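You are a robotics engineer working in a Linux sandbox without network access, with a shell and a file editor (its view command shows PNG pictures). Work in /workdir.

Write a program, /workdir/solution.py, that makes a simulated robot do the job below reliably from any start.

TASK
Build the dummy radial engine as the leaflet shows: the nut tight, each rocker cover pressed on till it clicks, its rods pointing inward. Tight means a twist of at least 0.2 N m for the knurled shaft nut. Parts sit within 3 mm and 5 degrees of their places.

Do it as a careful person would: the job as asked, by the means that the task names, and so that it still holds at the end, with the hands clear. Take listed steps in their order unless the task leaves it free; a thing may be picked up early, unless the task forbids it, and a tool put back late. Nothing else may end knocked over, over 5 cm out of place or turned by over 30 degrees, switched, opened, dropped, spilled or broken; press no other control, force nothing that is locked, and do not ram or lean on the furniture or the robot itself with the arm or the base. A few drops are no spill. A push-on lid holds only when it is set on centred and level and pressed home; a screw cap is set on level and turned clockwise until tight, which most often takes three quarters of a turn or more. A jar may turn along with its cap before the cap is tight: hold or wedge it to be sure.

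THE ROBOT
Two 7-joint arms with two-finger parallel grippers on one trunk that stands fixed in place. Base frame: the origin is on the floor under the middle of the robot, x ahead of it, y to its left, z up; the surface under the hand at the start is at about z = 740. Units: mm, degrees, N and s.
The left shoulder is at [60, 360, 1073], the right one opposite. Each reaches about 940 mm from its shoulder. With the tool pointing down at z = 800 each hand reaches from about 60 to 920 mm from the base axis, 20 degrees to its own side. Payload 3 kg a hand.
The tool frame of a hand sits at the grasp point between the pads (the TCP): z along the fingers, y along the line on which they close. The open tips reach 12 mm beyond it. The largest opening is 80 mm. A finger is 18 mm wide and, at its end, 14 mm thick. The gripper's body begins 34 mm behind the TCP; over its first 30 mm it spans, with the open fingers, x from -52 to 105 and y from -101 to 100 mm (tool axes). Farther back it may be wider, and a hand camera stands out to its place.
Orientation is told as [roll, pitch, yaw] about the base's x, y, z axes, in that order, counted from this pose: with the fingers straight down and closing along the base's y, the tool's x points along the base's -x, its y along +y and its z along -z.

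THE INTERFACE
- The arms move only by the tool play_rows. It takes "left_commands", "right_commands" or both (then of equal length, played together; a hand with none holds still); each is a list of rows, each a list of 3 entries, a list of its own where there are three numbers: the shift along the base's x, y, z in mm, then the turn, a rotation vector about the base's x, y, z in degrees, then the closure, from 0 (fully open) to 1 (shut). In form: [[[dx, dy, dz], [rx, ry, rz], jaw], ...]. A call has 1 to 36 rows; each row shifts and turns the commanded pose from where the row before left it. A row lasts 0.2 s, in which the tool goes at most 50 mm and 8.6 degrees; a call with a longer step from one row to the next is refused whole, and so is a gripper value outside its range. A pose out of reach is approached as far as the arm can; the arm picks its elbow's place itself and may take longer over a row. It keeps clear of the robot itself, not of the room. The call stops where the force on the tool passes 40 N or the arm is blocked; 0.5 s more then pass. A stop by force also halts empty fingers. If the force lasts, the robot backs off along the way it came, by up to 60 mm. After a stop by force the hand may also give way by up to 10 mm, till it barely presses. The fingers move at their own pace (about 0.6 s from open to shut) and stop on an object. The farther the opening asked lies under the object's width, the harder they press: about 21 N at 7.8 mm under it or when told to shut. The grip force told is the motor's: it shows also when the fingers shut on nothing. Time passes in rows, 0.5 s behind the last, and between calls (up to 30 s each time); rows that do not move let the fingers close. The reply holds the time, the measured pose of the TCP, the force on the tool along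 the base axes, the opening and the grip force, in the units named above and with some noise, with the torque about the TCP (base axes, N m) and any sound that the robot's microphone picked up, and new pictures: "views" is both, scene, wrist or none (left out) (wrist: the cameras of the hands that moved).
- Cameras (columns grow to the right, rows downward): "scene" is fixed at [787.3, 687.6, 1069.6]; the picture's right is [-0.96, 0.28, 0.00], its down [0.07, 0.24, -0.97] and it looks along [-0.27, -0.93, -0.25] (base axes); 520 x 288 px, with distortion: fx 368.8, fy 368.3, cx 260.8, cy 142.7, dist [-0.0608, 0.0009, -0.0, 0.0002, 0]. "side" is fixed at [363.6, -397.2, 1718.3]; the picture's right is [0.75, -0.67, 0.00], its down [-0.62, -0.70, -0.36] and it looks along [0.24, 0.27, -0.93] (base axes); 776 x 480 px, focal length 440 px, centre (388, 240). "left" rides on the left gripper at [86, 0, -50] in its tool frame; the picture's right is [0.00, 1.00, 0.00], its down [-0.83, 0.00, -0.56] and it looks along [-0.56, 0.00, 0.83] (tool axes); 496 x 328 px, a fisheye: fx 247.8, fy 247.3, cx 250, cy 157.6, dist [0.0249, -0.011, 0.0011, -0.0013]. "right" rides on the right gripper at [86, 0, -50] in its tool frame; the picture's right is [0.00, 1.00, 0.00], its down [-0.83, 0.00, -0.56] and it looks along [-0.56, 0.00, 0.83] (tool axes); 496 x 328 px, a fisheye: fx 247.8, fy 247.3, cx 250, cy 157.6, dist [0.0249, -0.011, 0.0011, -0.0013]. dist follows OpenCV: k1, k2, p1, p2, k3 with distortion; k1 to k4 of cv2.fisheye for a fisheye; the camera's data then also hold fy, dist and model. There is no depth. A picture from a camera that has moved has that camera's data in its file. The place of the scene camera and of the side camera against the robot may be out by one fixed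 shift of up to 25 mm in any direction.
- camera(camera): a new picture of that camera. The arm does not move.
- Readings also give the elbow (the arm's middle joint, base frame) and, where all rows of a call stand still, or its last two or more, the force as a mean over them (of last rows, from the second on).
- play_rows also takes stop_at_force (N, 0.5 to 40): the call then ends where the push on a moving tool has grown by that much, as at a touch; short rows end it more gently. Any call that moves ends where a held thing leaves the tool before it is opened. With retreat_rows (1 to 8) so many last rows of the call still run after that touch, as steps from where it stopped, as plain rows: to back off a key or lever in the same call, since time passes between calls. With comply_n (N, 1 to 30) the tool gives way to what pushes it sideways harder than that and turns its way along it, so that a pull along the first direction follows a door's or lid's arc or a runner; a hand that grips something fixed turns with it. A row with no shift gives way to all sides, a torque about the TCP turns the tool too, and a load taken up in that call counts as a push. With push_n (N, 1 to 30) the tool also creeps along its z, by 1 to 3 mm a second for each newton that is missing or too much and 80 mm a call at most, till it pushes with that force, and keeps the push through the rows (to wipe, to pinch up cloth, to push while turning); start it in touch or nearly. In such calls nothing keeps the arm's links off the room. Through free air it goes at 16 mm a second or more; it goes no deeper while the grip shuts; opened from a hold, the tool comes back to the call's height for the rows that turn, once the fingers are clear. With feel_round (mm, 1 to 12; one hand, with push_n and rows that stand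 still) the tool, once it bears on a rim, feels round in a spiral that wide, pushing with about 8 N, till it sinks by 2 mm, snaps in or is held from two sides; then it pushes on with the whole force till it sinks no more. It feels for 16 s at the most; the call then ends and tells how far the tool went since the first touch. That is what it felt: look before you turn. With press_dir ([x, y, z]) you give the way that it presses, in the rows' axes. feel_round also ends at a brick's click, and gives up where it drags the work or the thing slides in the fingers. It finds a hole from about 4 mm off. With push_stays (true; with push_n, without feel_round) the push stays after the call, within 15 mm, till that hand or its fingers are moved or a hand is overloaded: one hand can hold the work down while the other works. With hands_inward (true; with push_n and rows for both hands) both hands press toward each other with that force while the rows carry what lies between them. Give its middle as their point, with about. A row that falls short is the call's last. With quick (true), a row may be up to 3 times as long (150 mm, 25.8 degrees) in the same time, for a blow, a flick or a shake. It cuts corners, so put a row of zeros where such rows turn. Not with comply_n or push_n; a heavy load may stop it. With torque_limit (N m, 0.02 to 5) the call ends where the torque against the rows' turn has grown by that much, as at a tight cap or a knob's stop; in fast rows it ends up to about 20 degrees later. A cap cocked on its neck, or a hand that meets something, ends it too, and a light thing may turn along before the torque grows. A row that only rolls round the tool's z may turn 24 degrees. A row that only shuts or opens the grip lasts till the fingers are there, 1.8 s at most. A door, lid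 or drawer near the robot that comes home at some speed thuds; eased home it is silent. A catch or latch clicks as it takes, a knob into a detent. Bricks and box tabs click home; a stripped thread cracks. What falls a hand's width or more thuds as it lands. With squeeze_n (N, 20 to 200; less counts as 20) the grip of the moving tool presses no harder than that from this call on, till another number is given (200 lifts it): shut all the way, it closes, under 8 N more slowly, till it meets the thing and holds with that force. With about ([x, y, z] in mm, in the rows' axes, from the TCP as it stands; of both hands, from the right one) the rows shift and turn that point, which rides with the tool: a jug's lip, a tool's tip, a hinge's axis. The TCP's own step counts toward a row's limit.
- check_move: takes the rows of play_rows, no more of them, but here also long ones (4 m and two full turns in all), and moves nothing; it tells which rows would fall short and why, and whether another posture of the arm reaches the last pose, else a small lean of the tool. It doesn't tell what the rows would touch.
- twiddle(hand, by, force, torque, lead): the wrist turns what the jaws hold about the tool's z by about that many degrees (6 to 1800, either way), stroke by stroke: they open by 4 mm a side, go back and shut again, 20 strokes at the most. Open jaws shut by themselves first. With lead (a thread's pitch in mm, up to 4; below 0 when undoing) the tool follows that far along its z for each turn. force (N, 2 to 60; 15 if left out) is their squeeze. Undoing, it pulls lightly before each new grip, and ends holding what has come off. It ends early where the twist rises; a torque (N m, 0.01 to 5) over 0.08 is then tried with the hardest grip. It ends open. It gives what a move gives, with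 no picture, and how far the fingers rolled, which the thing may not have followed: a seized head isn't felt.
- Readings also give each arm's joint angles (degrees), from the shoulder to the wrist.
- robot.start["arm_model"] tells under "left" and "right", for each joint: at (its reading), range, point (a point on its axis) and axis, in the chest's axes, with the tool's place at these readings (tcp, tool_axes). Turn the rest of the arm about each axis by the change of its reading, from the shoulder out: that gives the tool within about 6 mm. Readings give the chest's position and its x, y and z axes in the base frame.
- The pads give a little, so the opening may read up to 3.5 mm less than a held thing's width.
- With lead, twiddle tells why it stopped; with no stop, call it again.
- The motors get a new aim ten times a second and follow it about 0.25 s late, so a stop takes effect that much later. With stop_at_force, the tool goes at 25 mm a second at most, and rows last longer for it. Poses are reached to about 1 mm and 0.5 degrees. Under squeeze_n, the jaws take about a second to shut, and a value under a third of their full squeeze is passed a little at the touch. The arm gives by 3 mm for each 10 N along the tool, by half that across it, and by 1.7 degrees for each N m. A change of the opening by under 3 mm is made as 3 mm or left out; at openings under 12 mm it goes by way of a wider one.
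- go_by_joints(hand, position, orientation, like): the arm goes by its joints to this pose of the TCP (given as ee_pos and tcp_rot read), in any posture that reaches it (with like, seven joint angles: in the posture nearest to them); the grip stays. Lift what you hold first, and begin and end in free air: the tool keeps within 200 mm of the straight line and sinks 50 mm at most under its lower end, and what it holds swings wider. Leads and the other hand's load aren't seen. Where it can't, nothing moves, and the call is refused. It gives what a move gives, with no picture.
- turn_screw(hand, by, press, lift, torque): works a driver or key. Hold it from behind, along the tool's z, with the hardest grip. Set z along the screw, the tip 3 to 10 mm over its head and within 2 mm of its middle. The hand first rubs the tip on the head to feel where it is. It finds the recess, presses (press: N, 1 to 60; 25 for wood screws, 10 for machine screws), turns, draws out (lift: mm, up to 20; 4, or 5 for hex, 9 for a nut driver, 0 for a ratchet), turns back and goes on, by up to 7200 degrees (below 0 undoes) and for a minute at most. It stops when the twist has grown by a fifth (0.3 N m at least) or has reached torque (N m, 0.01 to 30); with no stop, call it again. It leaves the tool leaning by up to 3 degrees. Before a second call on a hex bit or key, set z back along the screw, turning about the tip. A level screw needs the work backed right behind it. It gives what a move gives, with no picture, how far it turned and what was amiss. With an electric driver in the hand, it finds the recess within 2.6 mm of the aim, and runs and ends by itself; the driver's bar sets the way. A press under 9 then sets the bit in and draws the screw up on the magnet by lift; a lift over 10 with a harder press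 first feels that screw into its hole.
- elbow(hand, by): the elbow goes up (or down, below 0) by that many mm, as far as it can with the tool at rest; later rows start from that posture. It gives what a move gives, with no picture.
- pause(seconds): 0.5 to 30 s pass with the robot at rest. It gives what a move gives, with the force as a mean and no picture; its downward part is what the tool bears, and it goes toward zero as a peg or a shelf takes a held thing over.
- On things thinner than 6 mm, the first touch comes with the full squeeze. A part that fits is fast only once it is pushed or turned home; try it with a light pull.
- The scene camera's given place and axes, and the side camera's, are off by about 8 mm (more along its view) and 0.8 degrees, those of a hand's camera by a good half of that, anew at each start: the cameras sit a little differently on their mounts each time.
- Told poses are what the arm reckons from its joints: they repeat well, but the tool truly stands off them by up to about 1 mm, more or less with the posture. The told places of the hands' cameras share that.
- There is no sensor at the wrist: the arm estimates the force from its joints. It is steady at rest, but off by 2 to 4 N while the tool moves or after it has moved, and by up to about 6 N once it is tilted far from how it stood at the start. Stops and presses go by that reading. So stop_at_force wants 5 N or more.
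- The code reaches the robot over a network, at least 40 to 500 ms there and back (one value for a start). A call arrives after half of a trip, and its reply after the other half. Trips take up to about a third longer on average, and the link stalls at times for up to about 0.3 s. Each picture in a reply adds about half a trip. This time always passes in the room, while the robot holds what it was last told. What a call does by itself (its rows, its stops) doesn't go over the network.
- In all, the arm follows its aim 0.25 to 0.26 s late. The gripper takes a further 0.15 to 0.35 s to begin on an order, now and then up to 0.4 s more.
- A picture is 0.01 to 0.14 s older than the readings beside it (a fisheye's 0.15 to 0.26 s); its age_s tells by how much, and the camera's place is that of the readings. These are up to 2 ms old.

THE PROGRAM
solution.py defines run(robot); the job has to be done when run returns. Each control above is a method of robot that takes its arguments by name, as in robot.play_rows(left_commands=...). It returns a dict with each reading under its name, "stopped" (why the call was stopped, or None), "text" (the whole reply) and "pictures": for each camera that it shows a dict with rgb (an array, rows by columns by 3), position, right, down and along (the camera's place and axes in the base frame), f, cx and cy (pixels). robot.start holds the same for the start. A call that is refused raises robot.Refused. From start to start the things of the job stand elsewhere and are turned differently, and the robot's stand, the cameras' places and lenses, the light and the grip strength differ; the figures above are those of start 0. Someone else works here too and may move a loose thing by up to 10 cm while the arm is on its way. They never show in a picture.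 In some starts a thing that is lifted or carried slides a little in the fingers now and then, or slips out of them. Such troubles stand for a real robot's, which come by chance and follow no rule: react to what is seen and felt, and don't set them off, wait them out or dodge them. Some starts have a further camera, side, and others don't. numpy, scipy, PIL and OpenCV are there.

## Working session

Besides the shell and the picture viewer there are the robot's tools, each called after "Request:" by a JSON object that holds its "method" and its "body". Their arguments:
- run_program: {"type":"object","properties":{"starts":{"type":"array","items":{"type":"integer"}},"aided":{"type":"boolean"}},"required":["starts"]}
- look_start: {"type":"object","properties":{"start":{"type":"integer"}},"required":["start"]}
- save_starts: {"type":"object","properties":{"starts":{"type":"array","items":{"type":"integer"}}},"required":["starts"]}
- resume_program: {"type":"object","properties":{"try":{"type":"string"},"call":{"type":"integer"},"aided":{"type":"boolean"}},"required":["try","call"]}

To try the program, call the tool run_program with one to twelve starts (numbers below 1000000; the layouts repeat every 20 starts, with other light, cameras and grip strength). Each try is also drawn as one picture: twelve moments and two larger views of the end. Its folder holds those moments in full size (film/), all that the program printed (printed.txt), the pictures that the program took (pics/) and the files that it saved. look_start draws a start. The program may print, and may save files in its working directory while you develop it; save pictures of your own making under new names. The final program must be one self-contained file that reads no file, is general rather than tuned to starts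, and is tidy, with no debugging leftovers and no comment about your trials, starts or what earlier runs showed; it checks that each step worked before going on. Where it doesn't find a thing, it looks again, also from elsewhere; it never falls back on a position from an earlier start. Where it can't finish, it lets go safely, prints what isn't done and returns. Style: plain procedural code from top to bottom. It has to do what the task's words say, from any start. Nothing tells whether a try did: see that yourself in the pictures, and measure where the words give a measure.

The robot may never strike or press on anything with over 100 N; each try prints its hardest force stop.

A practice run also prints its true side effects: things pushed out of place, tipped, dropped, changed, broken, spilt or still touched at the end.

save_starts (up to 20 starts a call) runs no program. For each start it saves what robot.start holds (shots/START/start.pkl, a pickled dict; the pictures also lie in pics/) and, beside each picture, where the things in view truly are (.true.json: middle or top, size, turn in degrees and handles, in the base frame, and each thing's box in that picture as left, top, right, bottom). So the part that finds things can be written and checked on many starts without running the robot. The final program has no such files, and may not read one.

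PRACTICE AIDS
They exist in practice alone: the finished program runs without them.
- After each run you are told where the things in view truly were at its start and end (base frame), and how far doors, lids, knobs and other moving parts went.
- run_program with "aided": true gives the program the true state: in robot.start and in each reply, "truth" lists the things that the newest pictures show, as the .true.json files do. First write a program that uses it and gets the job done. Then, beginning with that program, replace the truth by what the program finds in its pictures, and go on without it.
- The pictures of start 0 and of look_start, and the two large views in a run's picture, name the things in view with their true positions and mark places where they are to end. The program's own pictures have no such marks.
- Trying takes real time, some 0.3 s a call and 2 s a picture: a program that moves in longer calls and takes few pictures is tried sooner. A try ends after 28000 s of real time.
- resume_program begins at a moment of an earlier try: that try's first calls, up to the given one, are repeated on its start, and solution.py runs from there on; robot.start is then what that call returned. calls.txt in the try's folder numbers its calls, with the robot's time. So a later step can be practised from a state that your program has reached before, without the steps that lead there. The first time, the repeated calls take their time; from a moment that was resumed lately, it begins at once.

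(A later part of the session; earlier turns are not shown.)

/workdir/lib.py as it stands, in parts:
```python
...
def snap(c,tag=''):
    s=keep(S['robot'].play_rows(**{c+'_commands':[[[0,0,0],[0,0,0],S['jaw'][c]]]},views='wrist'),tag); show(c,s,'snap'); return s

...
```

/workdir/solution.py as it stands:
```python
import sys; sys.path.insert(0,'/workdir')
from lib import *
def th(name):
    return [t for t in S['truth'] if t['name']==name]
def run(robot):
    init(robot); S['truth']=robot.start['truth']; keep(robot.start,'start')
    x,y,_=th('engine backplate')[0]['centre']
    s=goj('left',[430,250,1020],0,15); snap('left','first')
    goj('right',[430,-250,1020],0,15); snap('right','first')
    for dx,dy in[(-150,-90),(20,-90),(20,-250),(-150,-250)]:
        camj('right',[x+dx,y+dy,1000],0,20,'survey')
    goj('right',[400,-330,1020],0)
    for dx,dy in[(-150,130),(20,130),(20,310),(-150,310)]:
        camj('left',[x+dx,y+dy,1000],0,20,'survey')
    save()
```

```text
r J [400, -330, 1020] 0 like [5, -34, 0, 159, 0, 55, 5] e0.0 [400.1, -329.5, 1019.6] [-0.1, 0.0, -0.1] F [-0.1, -0.4, 1.9] op 80.0 0.0 q [5, -34, 0, 159, 0, 55, 5] None 16.9
l J [389.7, 40.0, 923.6] 0 like [40, 6, 0, 133, 15, 58, 30] e0.0 [389.4, 39.6, 923.7] [0.3, 19.9, 0.1] F [0.8, -1.3, -0.4] op 80.0 0.1 q [40, 6, 0, 133, 15, 58, 30] None 18.4
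l snap [389.6, 39.9, 923.7] [0.1, 19.9, 0.2] F [0.23, -1.02, -0.03] op 80.0 0.1 q [40, 6, 0, 133, 15, 58, 30] None 19.3
l J [559.7, 40.0, 923.6] 0 like [30, 27, 0, 101, 10, 70, 25] e0.0 [559.6, 40.2, 923.6] [0.1, 20.0, 0.1] F [0.3, -0.2, -1.2] op 80.0 0.0 q [30, 27, 0, 101, 10, 70, 25] None 21.1
l snap [559.8, 40.1, 923.3] [0.1, 19.9, 0.1] F [-0.13, -0.58, -1.96] op 80.0 0.0 q [30, 27, 0, 101, 10, 70, 25] None 21.9
l J [559.7, 220.0, 923.6] 0 like [14, 17, 0, 117, 5, 66, 11] e0.0 [559.7, 220.1, 923.6] [0.0, 19.9, 0.2] F [0.3, -1.3, -1.4] op 80.0 0.1 q [15, 16, -1, 117, 6, 66, 11] None 23.3
l snap [559.7, 220.1, 923.8] [0.1, 19.9, 0.1] F [0.79, -1.16, -1.14] op 80.0 0.0 q [15, 16, -1, 117, 5, 66, 11] None 24.1
l J [389.7, 220.0, 923.6] 0 like [20, -8, 0, 150, 8, 57, 15] e0.0 [389.3, 219.9, 924.0] [0.1, 19.7, 0.2] F [1.5, -0.3, 0.8] op 80.0 0.0 q [18, -8, 2, 150, 8, 57, 15] None 25.9
l snap [389.8, 219.8, 923.7] [0.1, 19.9, 0.2] F [1.41, -1.67, -1.07] op 80.0 0.1 q [18, -8, 2, 150, 8, 57, 15] None 26.7

start 5: the program ran to its end; ended at 39 s after 21 calls; force stops 0; side effects: none; picture: runs/006_start5/film.png
truly, at the start (base frame, mm): engine backplate middle [563.0, -87.0, 787.0], turned -90.0 degrees; finned cylinder middle [395.0, 6.0, 755.0], turned 19.0 degrees; finned cylinder middle [409.0, -58.0, 755.0], turned -5.0 degrees; finned cylinder middle [396.0, 109.0, 755.0], turned 3.0 degrees; finned cylinder middle [573.0, 95.0, 755.0], turned 2.0 degrees; finned cylinder middle [369.0, 165.0, 755.0], turned -3.0 degrees; finned cylinder middle [462.0, 170.0, 755.0], turned -11.0 degrees; finned cylinder middle [395.0, 242.0, 755.0], turned 22.0 degrees; crankcase front middle [724.0, 125.0, 754.0], turned 156.0 degrees; ignition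 ring middle [357.0, -135.0, 744.0], turned -85.0 degrees; gear housing middle [581.0, 240.0, 752.0], turned 120.0 degrees; rocker cover middle [355.0, -221.0, 746.0], turned -29.0 degrees; rocker cover middle [585.0, -265.0, 746.0], turned -12.0 degrees; rocker cover middle [381.0, -289.0, 746.0], turned 22.0 degrees; rocker cover middle [508.0, -276.0, 746.0], turned -24.0 degrees; rocker cover middle [399.0, -349.0, 746.0], turned 0.0 degrees
truly, at the end (base frame, mm): engine backplate middle [563.0, -87.0, 787.0], turned -90.0 degrees; finned cylinder middle [395.0, 6.0, 755.0], turned 19.0 degrees; finned cylinder middle [409.0, -58.0, 755.0], turned -5.0 degrees; finned cylinder middle [396.0, 109.0, 755.0], turned 3.0 degrees; finned cylinder middle [573.0, 95.0, 755.0], turned 2.0 degrees; finned cylinder middle [369.0, 165.0, 755.0], turned -3.0 degrees; finned cylinder middle [462.0, 170.0, 755.0], turned -11.0 degrees; finned cylinder middle [395.0, 242.0, 755.0], turned 22.0 degrees; crankcase front middle [724.0, 125.0, 754.0], turned 156.0 degrees; ignition ring middle [357.0, -135.0, 744.0], turned -85.0 degrees; gear housing middle [581.0, 240.0, 752.0], turned 120.0 degrees; rocker cover middle [355.0, -221.0, 746.0], turned -29.0 degrees; rocker cover middle [585.0, -265.0, 746.0], turned -12.0 degrees; rocker cover middle [381.0, -289.0, 746.0], turned 22.0 degrees; rocker cover middle [508.0, -276.0, 746.0], turned -24.0 degrees; rocker cover middle [399.0, -349.0, 746.0], turned 0.0 degrees
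, 131, 8, 61, 16] e0.0 [477.2, -176.7, 923.2] [-0.3, 20.0, 0.0] F [-3.0, 1.3, 0.5] op 80.0 0.1 q [17, 7, 4, 131, 7, 61, 17] None 8.1
r snap [477.1, -177.0, 923.5] [-0.2, 19.9, 0.0] F [-3.07, 1.3, 0.58] op 80.0 0.0 q [17, 7, 4, 131, 7, 61, 17] None 9.4
r J [646.7, -177.0, 923.6] 0 like [16, 32, 0, 93, 6, 75, 13] e0.0 [646.8, -177.6, 924.0] [-0.2, 20.0, 0.0] F [-0.5, 2.1, 0.5] op 80.0 0.1 q [17, 32, -1, 93, 6, 75, 13] None 11.9
r snap [646.5, -177.4, 924.3] [-0.2, 19.9, 0.0] F [-0.55, 2.06, 0.63] op 80.0 0.0 q [17, 32, -1, 93, 6, 75, 13] None 13.1
r J [646.7, -337.0, 923.6] 0 like [2, 28, 0, 100, 1, 73, 2] e0.0 [646.9, -337.3, 924.0] [-0.1, 19.9, 0.0] F [-2.2, 1.7, -0.7] op 80.0 0.1 q [2, 28, 0, 100, 1, 73, 2] None 15.1
r snap [646.4, -336.8, 923.9] [-0.2, 19.9, 0.0] F [-1.81, 1.3, -1.32] op 80.0 0.0 q [2, 28, 0, 100, 1, 73, 2] None 16.3
r J [476.7, -337.0, 923.6] 0 like [3, 2, 0, 138, 1, 61, 2] e0.0 [476.6, -337.3, 923.8] [-0.2, 19.8, 0.0] F [-2.4, 2.5, 0.3] op 80.0 0.1 q [2, 2, 0, 138, 1, 60, 2] None 18.8
r snap [476.9, -337.1, 923.8] [-0.2, 19.9, 0.0] F [-2.39, 2.53, 0.21] op 80.0 0.1 q [2, 2, 0, 138, 1, 60, 2] None 20.0
r J [400, -330, 1020] 0 like [5, -34, 0, 159, 0, 55, 5] e0.0 [399.7, -330.2, 1020.0] [0.2, 0.0, 0.0] F [-3.3, 0.2, -1.2] op 80.0 0.1 q [5, -34, 0, 159, 0, 55, 5] None 22.6
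l J [476.7, 43.0, 923.6] 0 like [34, 16, 0, 118, 12, 63, 27] e0.0 [476.8, 42.5, 923.0] [0.0, 20.0, -0.1] F [-1.2, 0.0, -1.1] op 80.0 0.1 q [33, 16, 1, 118, 12, 63, 27] None 24.9
l snap [476.8, 42.9, 923.2] [-0.1, 19.9, 0.0] F [-1.27, 0.09, -1.16] op 80.0 0.1 q [33, 16, 1, 118, 12, 63, 27] None 26.1
l J [646.7, 43.0, 923.6] 0 like [26, 41, 0, 78, 9, 80, 23] e0.0 [646.6, 43.0, 923.3] [-0.1, 20.0, 0.0] F [-0.8, -0.9, 0.8] op 80.0 0.2 q [27, 41, -1, 78, 10, 80, 22] None 28.7
l snap [646.4, 42.8, 923.4] [-0.1, 19.9, 0.0] F [-0.86, -0.77, 0.8] op 80.0 0.0 q [27, 41, -1, 78, 10, 80, 22] None 30.0
l J [646.7, 223.0, 923.6] 0 like [12, 30, 0, 96, 4, 74, 10] e0.0 [646.0, 222.7, 922.9] [-0.1, 20.0, 0.0] F [0.8, 0.7, -0.1] op 80.0 0.1 q [12, 30, 0, 96, 4, 74, 10] None 32.7
l snap [646.1, 222.8, 923.8] [-0.1, 19.9, 0.0] F [0.37, 0.45, -0.77] op 80.0 0.0 q [12, 30, 0, 96, 4, 74, 10] None 34.7
l J [476.7, 223.0, 923.6] 0 like [16, 5, 0, 134, 6, 61, 12] e0.0 [476.4, 222.9, 923.8] [-0.1, 19.9, 0.0] F [1.7, 0.0, -0.9] op 80.0 0.1 q [14, 4, 2, 134, 6, 61, 12] None 37.2
l snap [476.7, 223.0, 923.8] [-0.1, 20.0, 0.0] F [1.75, -0.07, -0.88] op 80.0 0.1 q [14, 5, 2, 134, 6, 61, 12] None 38.4

start 6: the program ran to its end; ended at 29 s after 21 calls; force stops 0; side effects: none; picture: runs/006_start6/film.png
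truly, at the start (base frame, mm): engine backplate middle [493.0, -72.0, 787.0], turned -93.0 degrees; finned cylinder middle [368.0, 75.0, 755.0], turned -2.0 degrees; finned cylinder middle [517.0, 75.0, 755.0], turned -4.0 degrees; finned cylinder middle [383.0, 128.0, 755.0], turned 4.0 degrees; finned cylinder middle [488.0, 131.0, 755.0], turned 11.0 degrees; finned cylinder middle [396.0, 191.0, 755.0], turned 19.0 degrees; finned cylinder middle [484.0, 203.0, 755.0], turned 17.0 degrees; finned cylinder middle [405.0, 269.0, 755.0], turned 10.0 degrees; crankcase front middle [617.0, 119.0, 754.0], turned -86.0 degrees; ignition ring middle [612.0, -339.0, 744.0], turned -23.0 degrees; gear housing middle [577.0, 248.0, 752.0], turned -9.0 degrees; rocker cover middle [343.0, -230.0, 746.0], turned -7.0 degrees; rocker cover middle [525.0, -219.0, 746.0], turned -27.0 degrees; rocker cover middle [420.0, -287.0, 746.0], turned 15.0 degrees; rocker cover middle [503.0, -284.0, 746.0], turned -7.0 degrees; rocker cover middle [415.0, -350.0, 746.0], turned -3.0 degrees
truly, at the end (base frame, mm): engine backplate middle [493.0, -72.0, 787.0], turned -93.0 degrees; finned cylinder middle [368.0, 75.0, 755.0], turned -2.0 degrees; finned cylinder middle [517.0, 75.0, 755.0], turned -4.0 degrees; finned cylinder middle [383.0, 128.0, 755.0], turned 4.0 degrees; finned cylinder middle [488.0, 131.0, 755.0], turned 11.0 degrees; finned cylinder middle [396.0, 191.0, 755.0], turned 19.0 degrees; finned cylinder middle [484.0, 203.0, 755.0], turned 17.0 degrees; finned cylinder middle [405.0, 269.0, 755.0], turned 10.0 degrees; crankcase front middle [617.0, 119.0, 754.0], turned -86.0 degrees; ignition ring middle [612.0, -339.0, 744.0], turned -23.0 degrees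; gear housing middle [577.0, 248.0, 752.0], turned -9.0 degrees; rocker cover middle [343.0, -230.0, 746.0], turned -7.0 degrees; rocker cover middle [525.0, -219.0, 746.0], turned -27.0 degrees; rocker cover middle [420.0, -287.0, 746.0], turned 15.0 degrees; rocker cover middle [503.0, -284.0, 746.0], turned -7.0 degrees; rocker cover middle [415.0, -350.0, 746.0], turned -3.0 degrees
0, 58, 19] e0.0 [406.6, -162.0, 923.4] [0.0, 20.0, -0.1] F [0.4, -1.2, 0.9] op 80.0 0.0 q [19, -2, 7, 143, 11, 58, 19] None 6.9
r snap [406.6, -162.2, 923.6] [0.1, 20.0, -0.1] F [0.43, -1.16, 1.01] op 80.0 0.2 q [19, -2, 7, 143, 11, 58, 19] None 7.8
r J [576.7, -162.0, 923.6] 0 like [19, 22, 0, 109, 7, 68, 15] e0.0 [576.7, -162.0, 923.7] [0.1, 20.0, -0.1] F [-0.5, 0.6, -0.3] op 80.0 0.1 q [20, 22, -1, 109, 7, 68, 15] None 9.8
r snap [576.7, -162.0, 923.7] [0.1, 20.0, -0.1] F [-0.47, 0.46, -0.41] op 80.0 0.0 q [20, 22, -1, 110, 7, 68, 15] None 10.7
r J [576.7, -322.0, 923.6] 0 like [4, 17, 0, 117, 1, 67, 3] e0.0 [576.4, -322.2, 923.3] [0.3, 19.9, -0.1] F [-0.3, 0.5, -0.2] op 80.0 0.1 q [4, 17, 0, 117, 2, 66, 3] None 12.2
r snap [576.5, -321.9, 923.3] [0.1, 20.0, -0.1] F [-0.25, 1.57, 0.81] op 80.0 0.0 q [4, 17, 0, 117, 2, 66, 3] None 13.1
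r J [406.7, -322.0, 923.6] 0 like [5, -9, 0, 150, 2, 58, 4] e0.0 [406.5, -321.6, 923.7] [0.1, 19.9, -0.2] F [0.5, -0.1, -0.4] op 80.0 0.1 q [5, -9, 1, 150, 2, 58, 4] None 15.1
r snap [406.6, -321.5, 923.6] [0.1, 20.0, -0.1] F [0.76, 0.07, -0.12] op 80.0 0.1 q [5, -9, 1, 150, 2, 58, 4] None 16.0
r J [400, -330, 1020] 0 like [5, -34, 0, 159, 0, 55, 5] e0.0 [400.0, -330.3, 1020.1] [-0.1, 0.1, -0.1] F [0.0, 0.9, -1.3] op 80.0 0.0 q [4, -34, 1, 159, 1, 55, 5] None 17.8
l J [406.7, 58.0, 923.6] 0 like [37, 6, 0, 132, 14, 58, 28] e0.0 [406.7, 57.9, 923.8] [0.3, 20.1, 0.0] F [1.2, 1.9, -0.8] op 80.0 0.0 q [36, 6, 1, 132, 14, 59, 28] None 19.5
l snap [406.7, 57.8, 923.8] [0.2, 20.1, 0.1] F [1.07, 2.08, -0.73] op 80.0 0.1 q [36, 6, 1, 132, 14, 59, 28] None 20.4
l J [576.7, 58.0, 923.6] 0 like [28, 28, 0, 99, 10, 71, 23] e0.0 [576.7, 58.2, 923.9] [0.0, 19.9, -0.2] F [1.8, 0.8, -0.3] op 80.0 0.1 q [27, 28, 0, 99, 9, 71, 23] None 22.6
l snap [576.5, 58.1, 924.0] [-0.1, 19.9, -0.2] F [1.59, 0.96, -0.56] op 80.0 0.1 q [27, 28, 0, 99, 9, 71, 23] None 23.5
l J [576.7, 238.0, 923.6] 0 like [12, 18, 0, 114, 4, 67, 10] e0.0 [576.4, 238.4, 923.3] [-0.1, 19.9, 0.2] F [1.7, -0.6, -0.7] op 80.0 0.2 q [12, 18, 0, 114, 5, 67, 10] None 25.0
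l snap [576.6, 238.0, 923.3] [0.1, 19.9, 0.2] F [2.25, -0.35, -0.91] op 80.0 0.0 q [12, 18, 0, 114, 4, 67, 10] None 25.9
l J [406.7, 238.0, 923.6] 0 like [17, -6, 0, 148, 7, 58, 12] e0.0 [406.7, 238.0, 923.8] [0.1, 19.8, 0.2] F [0.5, 0.8, -0.1] op 80.0 0.0 q [14, -6, 2, 148, 7, 58, 12] None 27.9
l snap [406.8, 238.0, 923.8] [0.1, 19.9, 0.2] F [0.5, 0.94, -0.15] op 80.0 0.0 q [14, -6, 2, 148, 7, 58, 12] None 28.9

start 7: the program ran to its end; ended at 31 s after 21 calls; force stops 0; side effects: none; picture: runs/006_start7/film.png
truly, at the start (base frame, mm): engine backplate middle [509.0, -134.0, 787.0], turned -91.0 degrees; finned cylinder middle [375.0, 8.0, 755.0], turned 19.0 degrees; finned cylinder middle [494.0, 12.0, 755.0], turned -13.0 degrees; finned cylinder middle [388.0, 74.0, 755.0], turned 0.0 degrees; finned cylinder middle [511.0, 77.0, 755.0], turned 22.0 degrees; finned cylinder middle [500.0, 219.0, 755.0], turned 21.0 degrees; finned cylinder middle [414.0, 134.0, 755.0], turned -20.0 degrees; finned cylinder middle [366.0, 207.0, 755.0], turned 16.0 degrees; crankcase front middle [611.0, 208.0, 754.0], turned -108.0 degrees; ignition ring middle [351.0, -195.0, 744.0], turned 147.0 degrees; gear housing middle [612.0, 59.0, 752.0], turned -161.0 degrees; rocker cover middle [368.0, -284.0, 746.0], turned -27.0 degrees; rocker cover middle [485.0, -285.0, 746.0], turned 10.0 degrees; rocker cover middle [395.0, -342.0, 746.0], turned 3.0 degrees; rocker cover middle [568.0, -320.0, 746.0], turned -3.0 degrees; rocker cover middle [404.0, -402.0, 746.0], turned 5.0 degrees
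truly, at the end (base frame, mm): engine backplate middle [509.0, -134.0, 787.0], turned -91.0 degrees; finned cylinder middle [375.0, 8.0, 755.0], turned 19.0 degrees; finned cylinder middle [494.0, 12.0, 755.0], turned -13.0 degrees; finned cylinder middle [388.0, 74.0, 755.0], turned 0.0 degrees; finned cylinder middle [511.0, 77.0, 755.0], turned 22.0 degrees; finned cylinder middle [500.0, 219.0, 755.0], turned 21.0 degrees; finned cylinder middle [414.0, 134.0, 755.0], turned -20.0 degrees; finned cylinder middle [366.0, 207.0, 755.0], turned 16.0 degrees; crankcase front middle [611.0, 208.0, 754.0], turned -108.0 degrees; ignition ring middle [351.0, -195.0, 744.0], turned 147.0 degrees; gear housing middle [612.0, 59.0, 752.0], turned -161.0 degrees; rocker cover middle [368.0, -284.0, 746.0], turned -27.0 degrees; rocker cover middle [485.0, -285.0, 746.0], turned 10.0 degrees; rocker cover middle [395.0, -342.0, 746.0], turned 3.0 degrees; rocker cover middle [568.0, -320.0, 746.0], turned -3.0 degrees; rocker cover middle [404.0, -402.0, 746.0], turned 5.0 degrees
 e0.0 [423.3, -223.4, 923.7] [-0.3, 20.1, 0.1] F [1.5, 0.8, -0.6] op 79.9 0.0 q [16, -3, 2, 144, 7, 59, 13] None 6.5
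r snap [423.2, -223.5, 923.9] [-0.2, 19.9, 0.1] F [1.57, 0.76, -0.78] op 79.9 0.1 q [16, -3, 2, 144, 7, 58, 13] None 7.4
r J [592.7, -224.0, 923.6] 0 like [13, 21, 0, 110, 5, 69, 10] e0.0 [592.8, -224.0, 923.2] [0.3, 20.1, 0.3] F [1.0, 0.9, -0.1] op 79.9 0.0 q [13, 22, 0, 110, 5, 69, 10] None 9.5
r snap [592.5, -223.9, 923.5] [0.3, 20.0, 0.3] F [0.92, 1.02, 0.0] op 79.9 0.0 q [13, 21, 0, 110, 5, 69, 10] None 10.4
r J [592.7, -384.0, 923.6] 0 like [-2, 19, 0, 113, -1, 68, -2] e0.0 [592.6, -384.6, 923.4] [0.2, 20.0, -0.2] F [1.0, 3.2, 0.4] op 79.9 0.3 q [-2, 19, 0, 113, 0, 68, -2] None 12.0
r snap [592.6, -384.3, 923.5] [0.1, 20.0, -0.1] F [1.03, 3.29, 0.45] op 79.9 0.0 q [-2, 19, 0, 113, -1, 68, -2] None 13.0
r J [422.7, -384.0, 923.6] 0 like [-3, -6, 0, 148, -1, 59, -2] e0.0 [422.9, -384.4, 923.8] [0.1, 19.9, -0.1] F [2.5, 3.0, 1.3] op 79.9 0.0 q [-2, -6, -1, 148, -1, 59, -2] None 15.0
r snap [423.1, -384.3, 923.9] [0.1, 20.0, -0.1] F [2.51, 3.03, 1.34] op 79.9 0.1 q [-2, -6, -1, 148, -1, 59, -2] None 15.9
r J [400, -330, 1020] 0 like [5, -34, 0, 159, 0, 55, 5] e0.0 [400.2, -329.9, 1019.6] [-0.1, 0.0, -0.1] F [-1.3, 0.3, 0.0] op 79.9 0.1 q [5, -34, 0, 159, 0, 55, 5] None 17.8
l J [422.7, -4.0, 923.6] 0 like [41, 14, 0, 122, 15, 61, 32] e0.0 [422.4, -4.3, 923.9] [0.2, 20.1, 0.3] F [1.3, 1.2, -1.2] op 79.9 0.1 q [41, 14, 0, 122, 15, 61, 32] None 19.7
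l snap [422.4, -4.3, 924.0] [0.2, 20.1, 0.3] F [1.14, 1.1, -1.2] op 79.9 0.1 q [41, 14, 1, 122, 15, 61, 32] None 20.6
l J [592.7, -4.0, 923.6] 0 like [31, 36, 0, 86, 11, 75, 27] e0.0 [592.8, -3.8, 923.3] [-0.1, 20.0, 0.0] F [-1.0, 0.1, -0.1] op 79.9 0.0 q [31, 36, 0, 86, 11, 75, 27] None 22.9
l snap [592.6, -4.1, 923.5] [-0.1, 20.0, 0.0] F [-1.25, 0.05, -0.24] op 79.9 0.1 q [31, 36, 0, 86, 11, 75, 27] None 23.8
l J [592.7, 176.0, 923.6] 0 like [17, 23, 0, 107, 6, 69, 14] e0.0 [592.0, 175.0, 923.7] [-0.1, 20.0, 0.0] F [0.1, -2.2, 0.2] op 79.9 0.1 q [18, 23, 0, 107, 7, 69, 14] None 26.2
l snap [592.8, 176.4, 923.6] [-0.1, 20.0, 0.0] F [0.0, -2.0, 0.37] op 79.9 0.1 q [18, 23, -1, 107, 6, 69, 14] None 27.9
l J [422.7, 176.0, 923.6] 0 like [24, -1, 0, 141, 9, 58, 18] e0.0 [422.6, 175.7, 924.0] [-0.1, 19.9, 0.0] F [0.8, 0.1, -0.1] op 79.9 0.0 q [21, -1, 3, 141, 10, 58, 18] None 29.9
l snap [422.9, 175.7, 923.9] [-0.1, 20.0, 0.0] F [0.89, 0.17, -0.08] op 79.9 0.2 q [21, -1, 3, 141, 10, 58, 18] None 30.8

start 8: the program ran to its end; ended at 28 s after 20 calls; force stops 0; side effects: none; picture: runs/006_start8/film.png
truly, at the start (base frame, mm): engine backplate middle [651.0, -91.0, 787.0], turned -89.0 degrees; finned cylinder middle [471.0, 43.0, 755.0], turned -23.0 degrees; finned cylinder middle [603.0, 57.0, 755.0], turned 8.0 degrees; finned cylinder middle [474.0, 131.0, 755.0], turned 8.0 degrees; finned cylinder middle [574.0, 115.0, 755.0], turned 2.0 degrees; finned cylinder middle [495.0, 192.0, 755.0], turned 2.0 degrees; finned cylinder middle [678.0, 192.0, 755.0], turned 9.0 degrees; finned cylinder middle [507.0, 257.0, 755.0], turned 31.0 degrees; crankcase front middle [635.0, 277.0, 754.0], turned 79.0 degrees; ignition ring middle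 [485.0, -53.0, 744.0], turned 6.0 degrees; gear housing middle [800.0, 199.0, 752.0], turned 73.0 degrees; rocker cover middle [500.0, -143.0, 746.0], turned -16.0 degrees; rocker cover middle [700.0, -232.0, 746.0], turned 7.0 degrees; rocker cover middle [477.0, -267.0, 746.0], turned -9.0 degrees; rocker cover middle [707.0, -311.0, 746.0], turned -40.0 degrees; rocker cover middle [574.0, -239.0, 746.0], turned -4.0 degrees
truly, at the end (base frame, mm): engine backplate middle [651.0, -91.0, 787.0], turned -89.0 degrees; finned cylinder middle [471.0, 43.0, 755.0], turned -23.0 degrees; finned cylinder middle [603.0, 57.0, 755.0], turned 8.0 degrees; finned cylinder middle [474.0, 131.0, 755.0], turned 8.0 degrees; finned cylinder middle [574.0, 115.0, 755.0], turned 2.0 degrees; finned cylinder middle [495.0, 192.0, 755.0], turned 2.0 degrees; finned cylinder middle [678.0, 192.0, 755.0], turned 9.0 degrees; finned cylinder middle [507.0, 257.0, 755.0], turned 31.0 degrees; crankcase front middle [635.0, 277.0, 754.0], turned 79.0 degrees; ignition ring middle [485.0, -53.0, 744.0], turned 6.0 degrees; gear housing middle [800.0, 199.0, 752.0], turned 73.0 degrees; rocker cover middle [500.0, -143.0, 746.0], turned -16.0 degrees; rocker cover middle [700.0, -232.0, 746.0], turned 7.0 degrees; rocker cover middle [477.0, -267.0, 746.0], turned -9.0 degrees; rocker cover middle [707.0, -311.0, 746.0], turned -40.0 degrees; rocker cover middle [574.0, -239.0, 746.0], turned -4.0 degrees
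 -249.7, 1019.8] [-0.1, 15.1, -0.1] F [-0.03, 0.16, 0.18] op 80.1 0.1 q [14, -16, 1, 142, 4, 69, 13] None 4.8
r J [564.7, -181.0, 923.6] 0 like [18, 19, 0, 113, 6, 67, 14] e0.0 [565.1, -181.3, 924.1] [0.1, 20.0, 0.2] F [0.6, 0.3, 0.5] op 80.1 0.2 q [15, 19, 3, 113, 6, 67, 14] None 6.9
r snap [565.0, -181.4, 924.0] [0.1, 20.0, 0.1] F [0.64, 0.36, 0.33] op 80.1 0.1 q [15, 19, 3, 114, 6, 67, 14] None 7.7
r J [734.7, -181.0, 923.6] 0 like [14, 50, 0, 61, 5, 88, 13] e0.0 [735.1, -180.7, 923.7] [0.1, 20.0, 0.2] F [0.1, -0.8, 1.1] op 80.1 0.0 q [13, 50, 1, 61, 4, 88, 13] None 10.1
r snap [735.0, -180.7, 923.6] [0.1, 20.0, 0.2] F [0.17, -0.88, 1.09] op 80.1 0.2 q [13, 50, 1, 61, 4, 88, 13] None 11.0
r J [734.7, -341.0, 923.6] 0 like [1, 45, 0, 71, 1, 84, 1] e0.0 [734.7, -341.9, 924.0] [0.1, 19.9, -0.2] F [-0.5, 0.0, 0.2] op 80.1 0.1 q [3, 45, -2, 71, 2, 84, 1] None 12.4
r snap [734.4, -341.2, 923.7] [0.1, 19.9, -0.1] F [-0.63, 1.02, 0.33] op 80.1 0.0 q [3, 45, -2, 71, 2, 84, 1] None 13.3
r J [564.7, -341.0, 923.6] 0 like [2, 15, 0, 119, 1, 66, 2] e0.0 [564.8, -341.6, 923.8] [0.0, 19.9, -0.2] F [-1.0, 0.2, -0.4] op 80.1 0.1 q [2, 15, 0, 120, 1, 66, 2] None 15.6
r snap [565.2, -341.6, 923.7] [0.0, 19.9, -0.2] F [-0.89, 0.2, -0.49] op 80.1 0.0 q [2, 15, 0, 120, 1, 66, 2] None 16.5
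r J [400, -330, 1020] 0 like [5, -34, 0, 159, 0, 55, 5] e0.0 [399.6, -330.0, 1019.9] [0.0, -0.2, 0.1] F [-1.0, 0.6, 1.1] op 80.1 0.2 q [5, -34, 0, 159, 0, 55, 5] None 18.8
l J [564.7, 39.0, 923.6] 0 like [30, 28, 0, 100, 10, 70, 25] e0.0 [564.7, 39.0, 923.3] [0.0, 20.1, 0.0] F [0.0, -0.1, 0.4] op 80.1 0.0 q [29, 28, 1, 100, 10, 70, 25] None 21.1
l snap [564.7, 39.0, 923.4] [0.0, 20.0, 0.1] F [0.02, -0.11, 0.47] op 80.1 0.0 q [29, 28, 1, 100, 10, 70, 25] None 21.9
REFUSED [734.71255822  39.         923.60163663] 0 [ 21.  70.   9.  27.   0. 100.  25.] 5.545468954793113 it found no way there; nothing moved
l J [734.7, 219.0, 923.6] 0 like [11, 48, 0, 65, 4, 87, 10] e0.0 [735.0, 219.1, 923.7] [-0.3, 19.8, -0.3] F [0.9, -1.4, 1.9] op 80.1 0.1 q [11, 48, -1, 65, 4, 86, 9] None 24.0
l snap [735.1, 219.1, 923.6] [-0.2, 19.8, -0.2] F [0.63, -1.24, 1.96] op 80.1 0.2 q [11, 48, -1, 65, 4, 86, 9] None 24.9
l J [564.7, 219.0, 923.6] 0 like [14, 17, 0, 116, 5, 66, 11] e0.0 [564.7, 219.3, 924.1] [-0.2, 19.8, -0.2] F [-0.9, 0.7, 0.0] op 80.1 0.1 q [14, 17, 0, 116, 5, 66, 11] None 27.3
l snap [564.9, 219.2, 923.9] [-0.2, 19.8, -0.2] F [-0.86, 0.65, -0.13] op 80.1 0.0 q [14, 17, 0, 116, 5, 66, 11] None 28.1

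start 9: the program ran to its end; ended at 33 s after 21 calls; force stops 0; side effects: none; picture: runs/006_start9/film.png
truly, at the start (base frame, mm): engine backplate middle [529.0, -125.0, 787.0], turned -89.0 degrees; finned cylinder middle [360.0, -4.0, 755.0], turned -12.0 degrees; finned cylinder middle [483.0, 14.0, 755.0], turned -4.0 degrees; finned cylinder middle [380.0, 70.0, 755.0], turned -3.0 degrees; finned cylinder middle [517.0, 88.0, 755.0], turned -6.0 degrees; finned cylinder middle [361.0, 142.0, 755.0], turned -12.0 degrees; finned cylinder middle [500.0, 168.0, 755.0], turned 10.0 degrees; finned cylinder middle [362.0, 225.0, 755.0], turned 5.0 degrees; crankcase front middle [628.0, 55.0, 754.0], turned -65.0 degrees; ignition ring middle [633.0, -453.0, 744.0], turned 147.0 degrees; gear housing middle [579.0, 236.0, 752.0], turned 139.0 degrees; rocker cover middle [366.0, -183.0, 746.0], turned -25.0 degrees; rocker cover middle [449.0, -263.0, 746.0], turned 8.0 degrees; rocker cover middle [378.0, -328.0, 746.0], turned -3.0 degrees; rocker cover middle [534.0, -286.0, 746.0], turned -32.0 degrees; rocker cover middle [498.0, -459.0, 746.0], turned -16.0 degrees
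truly, at the end (base frame, mm): engine backplate middle [529.0, -125.0, 787.0], turned -89.0 degrees; finned cylinder middle [360.0, -4.0, 755.0], turned -12.0 degrees; finned cylinder middle [483.0, 14.0, 755.0], turned -4.0 degrees; finned cylinder middle [380.0, 70.0, 755.0], turned -3.0 degrees; finned cylinder middle [517.0, 88.0, 755.0], turned -6.0 degrees; finned cylinder middle [361.0, 142.0, 755.0], turned -12.0 degrees; finned cylinder middle [500.0, 168.0, 755.0], turned 10.0 degrees; finned cylinder middle [362.0, 225.0, 755.0], turned 5.0 degrees; crankcase front middle [628.0, 55.0, 754.0], turned -65.0 degrees; ignition ring middle [633.0, -453.0, 744.0], turned 147.0 degrees; gear housing middle [579.0, 236.0, 752.0], turned 139.0 degrees; rocker cover middle [366.0, -183.0, 746.0], turned -25.0 degrees; rocker cover middle [449.0, -263.0, 746.0], turned 8.0 degrees; rocker cover middle [378.0, -328.0, 746.0], turned -3.0 degrees; rocker cover middle [534.0, -286.0, 746.0], turned -32.0 degrees; rocker cover middle [498.0, -459.0, 746.0], turned -16.0 degrees
5.0, 923.8] [-0.1, 19.9, 0.0] F [-0.7, -0.2, 1.8] op 80.1 0.1 q [16, 0, 2, 140, 7, 59, 14] None 7.6
r snap [442.6, -214.8, 923.5] [-0.1, 19.9, 0.0] F [-0.71, -0.3, 1.4] op 80.1 0.0 q [16, 0, 2, 140, 7, 59, 14] None 8.7
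r J [612.7, -215.0, 923.6] 0 like [13, 25, 0, 104, 5, 71, 11] e0.0 [613.1, -214.9, 923.8] [0.0, 19.9, 0.0] F [-1.8, -0.6, 2.0] op 80.1 0.0 q [13, 25, 0, 104, 5, 70, 11] None 11.0
r snap [612.8, -214.8, 923.6] [0.0, 19.9, 0.0] F [-1.62, -0.61, 1.72] op 80.1 0.1 q [13, 25, 0, 104, 5, 70, 11] None 12.1
r J [612.7, -375.0, 923.6] 0 like [-1, 22, 0, 108, -1, 70, -1] e0.0 [612.0, -375.6, 923.4] [0.0, 19.9, -0.1] F [-0.1, 0.9, 1.7] op 80.1 0.1 q [-2, 22, 0, 109, 0, 69, -1] None 13.9
r snap [613.0, -375.0, 923.1] [-0.1, 19.9, 0.0] F [-0.42, 1.2, 1.13] op 80.1 0.1 q [-1, 22, 0, 108, -1, 69, -1] None 15.0
r J [442.7, -375.0, 923.6] 0 like [-2, -3, 0, 144, -1, 59, -1] e0.0 [442.6, -375.1, 924.2] [-0.1, 19.8, 0.0] F [-0.2, -0.4, 1.0] op 80.1 0.1 q [-2, -4, 0, 144, -1, 59, -1] None 17.2
r snap [442.9, -375.1, 924.2] [-0.1, 19.9, 0.0] F [-0.28, -0.27, 1.06] op 80.1 0.0 q [-2, -3, 0, 144, -1, 59, -1] None 18.2
r J [400, -330, 1020] 0 like [5, -34, 0, 159, 0, 55, 5] e0.0 [399.6, -329.8, 1019.9] [-0.2, 0.0, 0.0] F [-0.1, 1.1, 1.1] op 80.1 0.0 q [5, -34, 0, 159, 0, 55, 5] None 20.3
l J [442.7, 5.0, 923.6] 0 like [39, 15, 0, 120, 14, 62, 30] e0.0 [442.0, 4.7, 923.4] [0.0, 20.1, -0.1] F [-0.4, -0.1, -0.4] op 80.1 0.1 q [39, 15, 0, 120, 14, 62, 30] None 22.4
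l snap [442.4, 5.2, 923.5] [-0.1, 20.0, -0.1] F [-0.51, 0.07, -0.26] op 80.1 0.1 q [39, 15, 0, 120, 14, 62, 30] None 23.4
l J [612.7, 5.0, 923.6] 0 like [30, 38, 0, 82, 10, 77, 26] e0.0 [613.0, 5.2, 923.2] [-0.1, 20.1, -0.1] F [-1.0, -0.5, -1.3] op 80.1 0.0 q [30, 38, 0, 82, 10, 77, 26] None 25.7
l snap [612.8, 5.1, 923.3] [-0.1, 20.0, -0.1] F [-0.98, -0.43, -1.21] op 80.1 0.0 q [30, 38, 0, 82, 10, 77, 26] None 26.8
l J [612.7, 185.0, 923.6] 0 like [16, 26, 0, 102, 6, 71, 13] e0.0 [612.6, 185.5, 923.3] [-0.1, 20.0, -0.1] F [-0.4, -1.3, -0.4] op 80.1 0.1 q [16, 26, 0, 102, 6, 71, 13] None 28.7
l snap [612.8, 185.3, 923.3] [-0.1, 20.0, -0.1] F [-0.48, -1.12, -0.44] op 80.1 0.1 q [16, 26, 0, 102, 6, 71, 13] None 29.8
l J [442.7, 185.0, 923.6] 0 like [22, 2, 0, 138, 9, 59, 16] e0.0 [442.4, 184.8, 923.5] [-0.1, 19.9, -0.1] F [-1.3, -0.1, 0.1] op 80.1 0.1 q [19, 2, 3, 138, 8, 59, 16] None 32.0
l snap [442.8, 184.8, 923.5] [-0.1, 20.0, -0.1] F [-1.25, -0.09, 0.13] op 80.1 0.0 q [19, 2, 3, 138, 8, 59, 16] None 33.0
```

```bash
cd /workdir
sed -i 's/^def run(robot):/def run(robot):\n    sys.stdout=open("log.txt","w")/' solution.py
```

```text
(no output)
```

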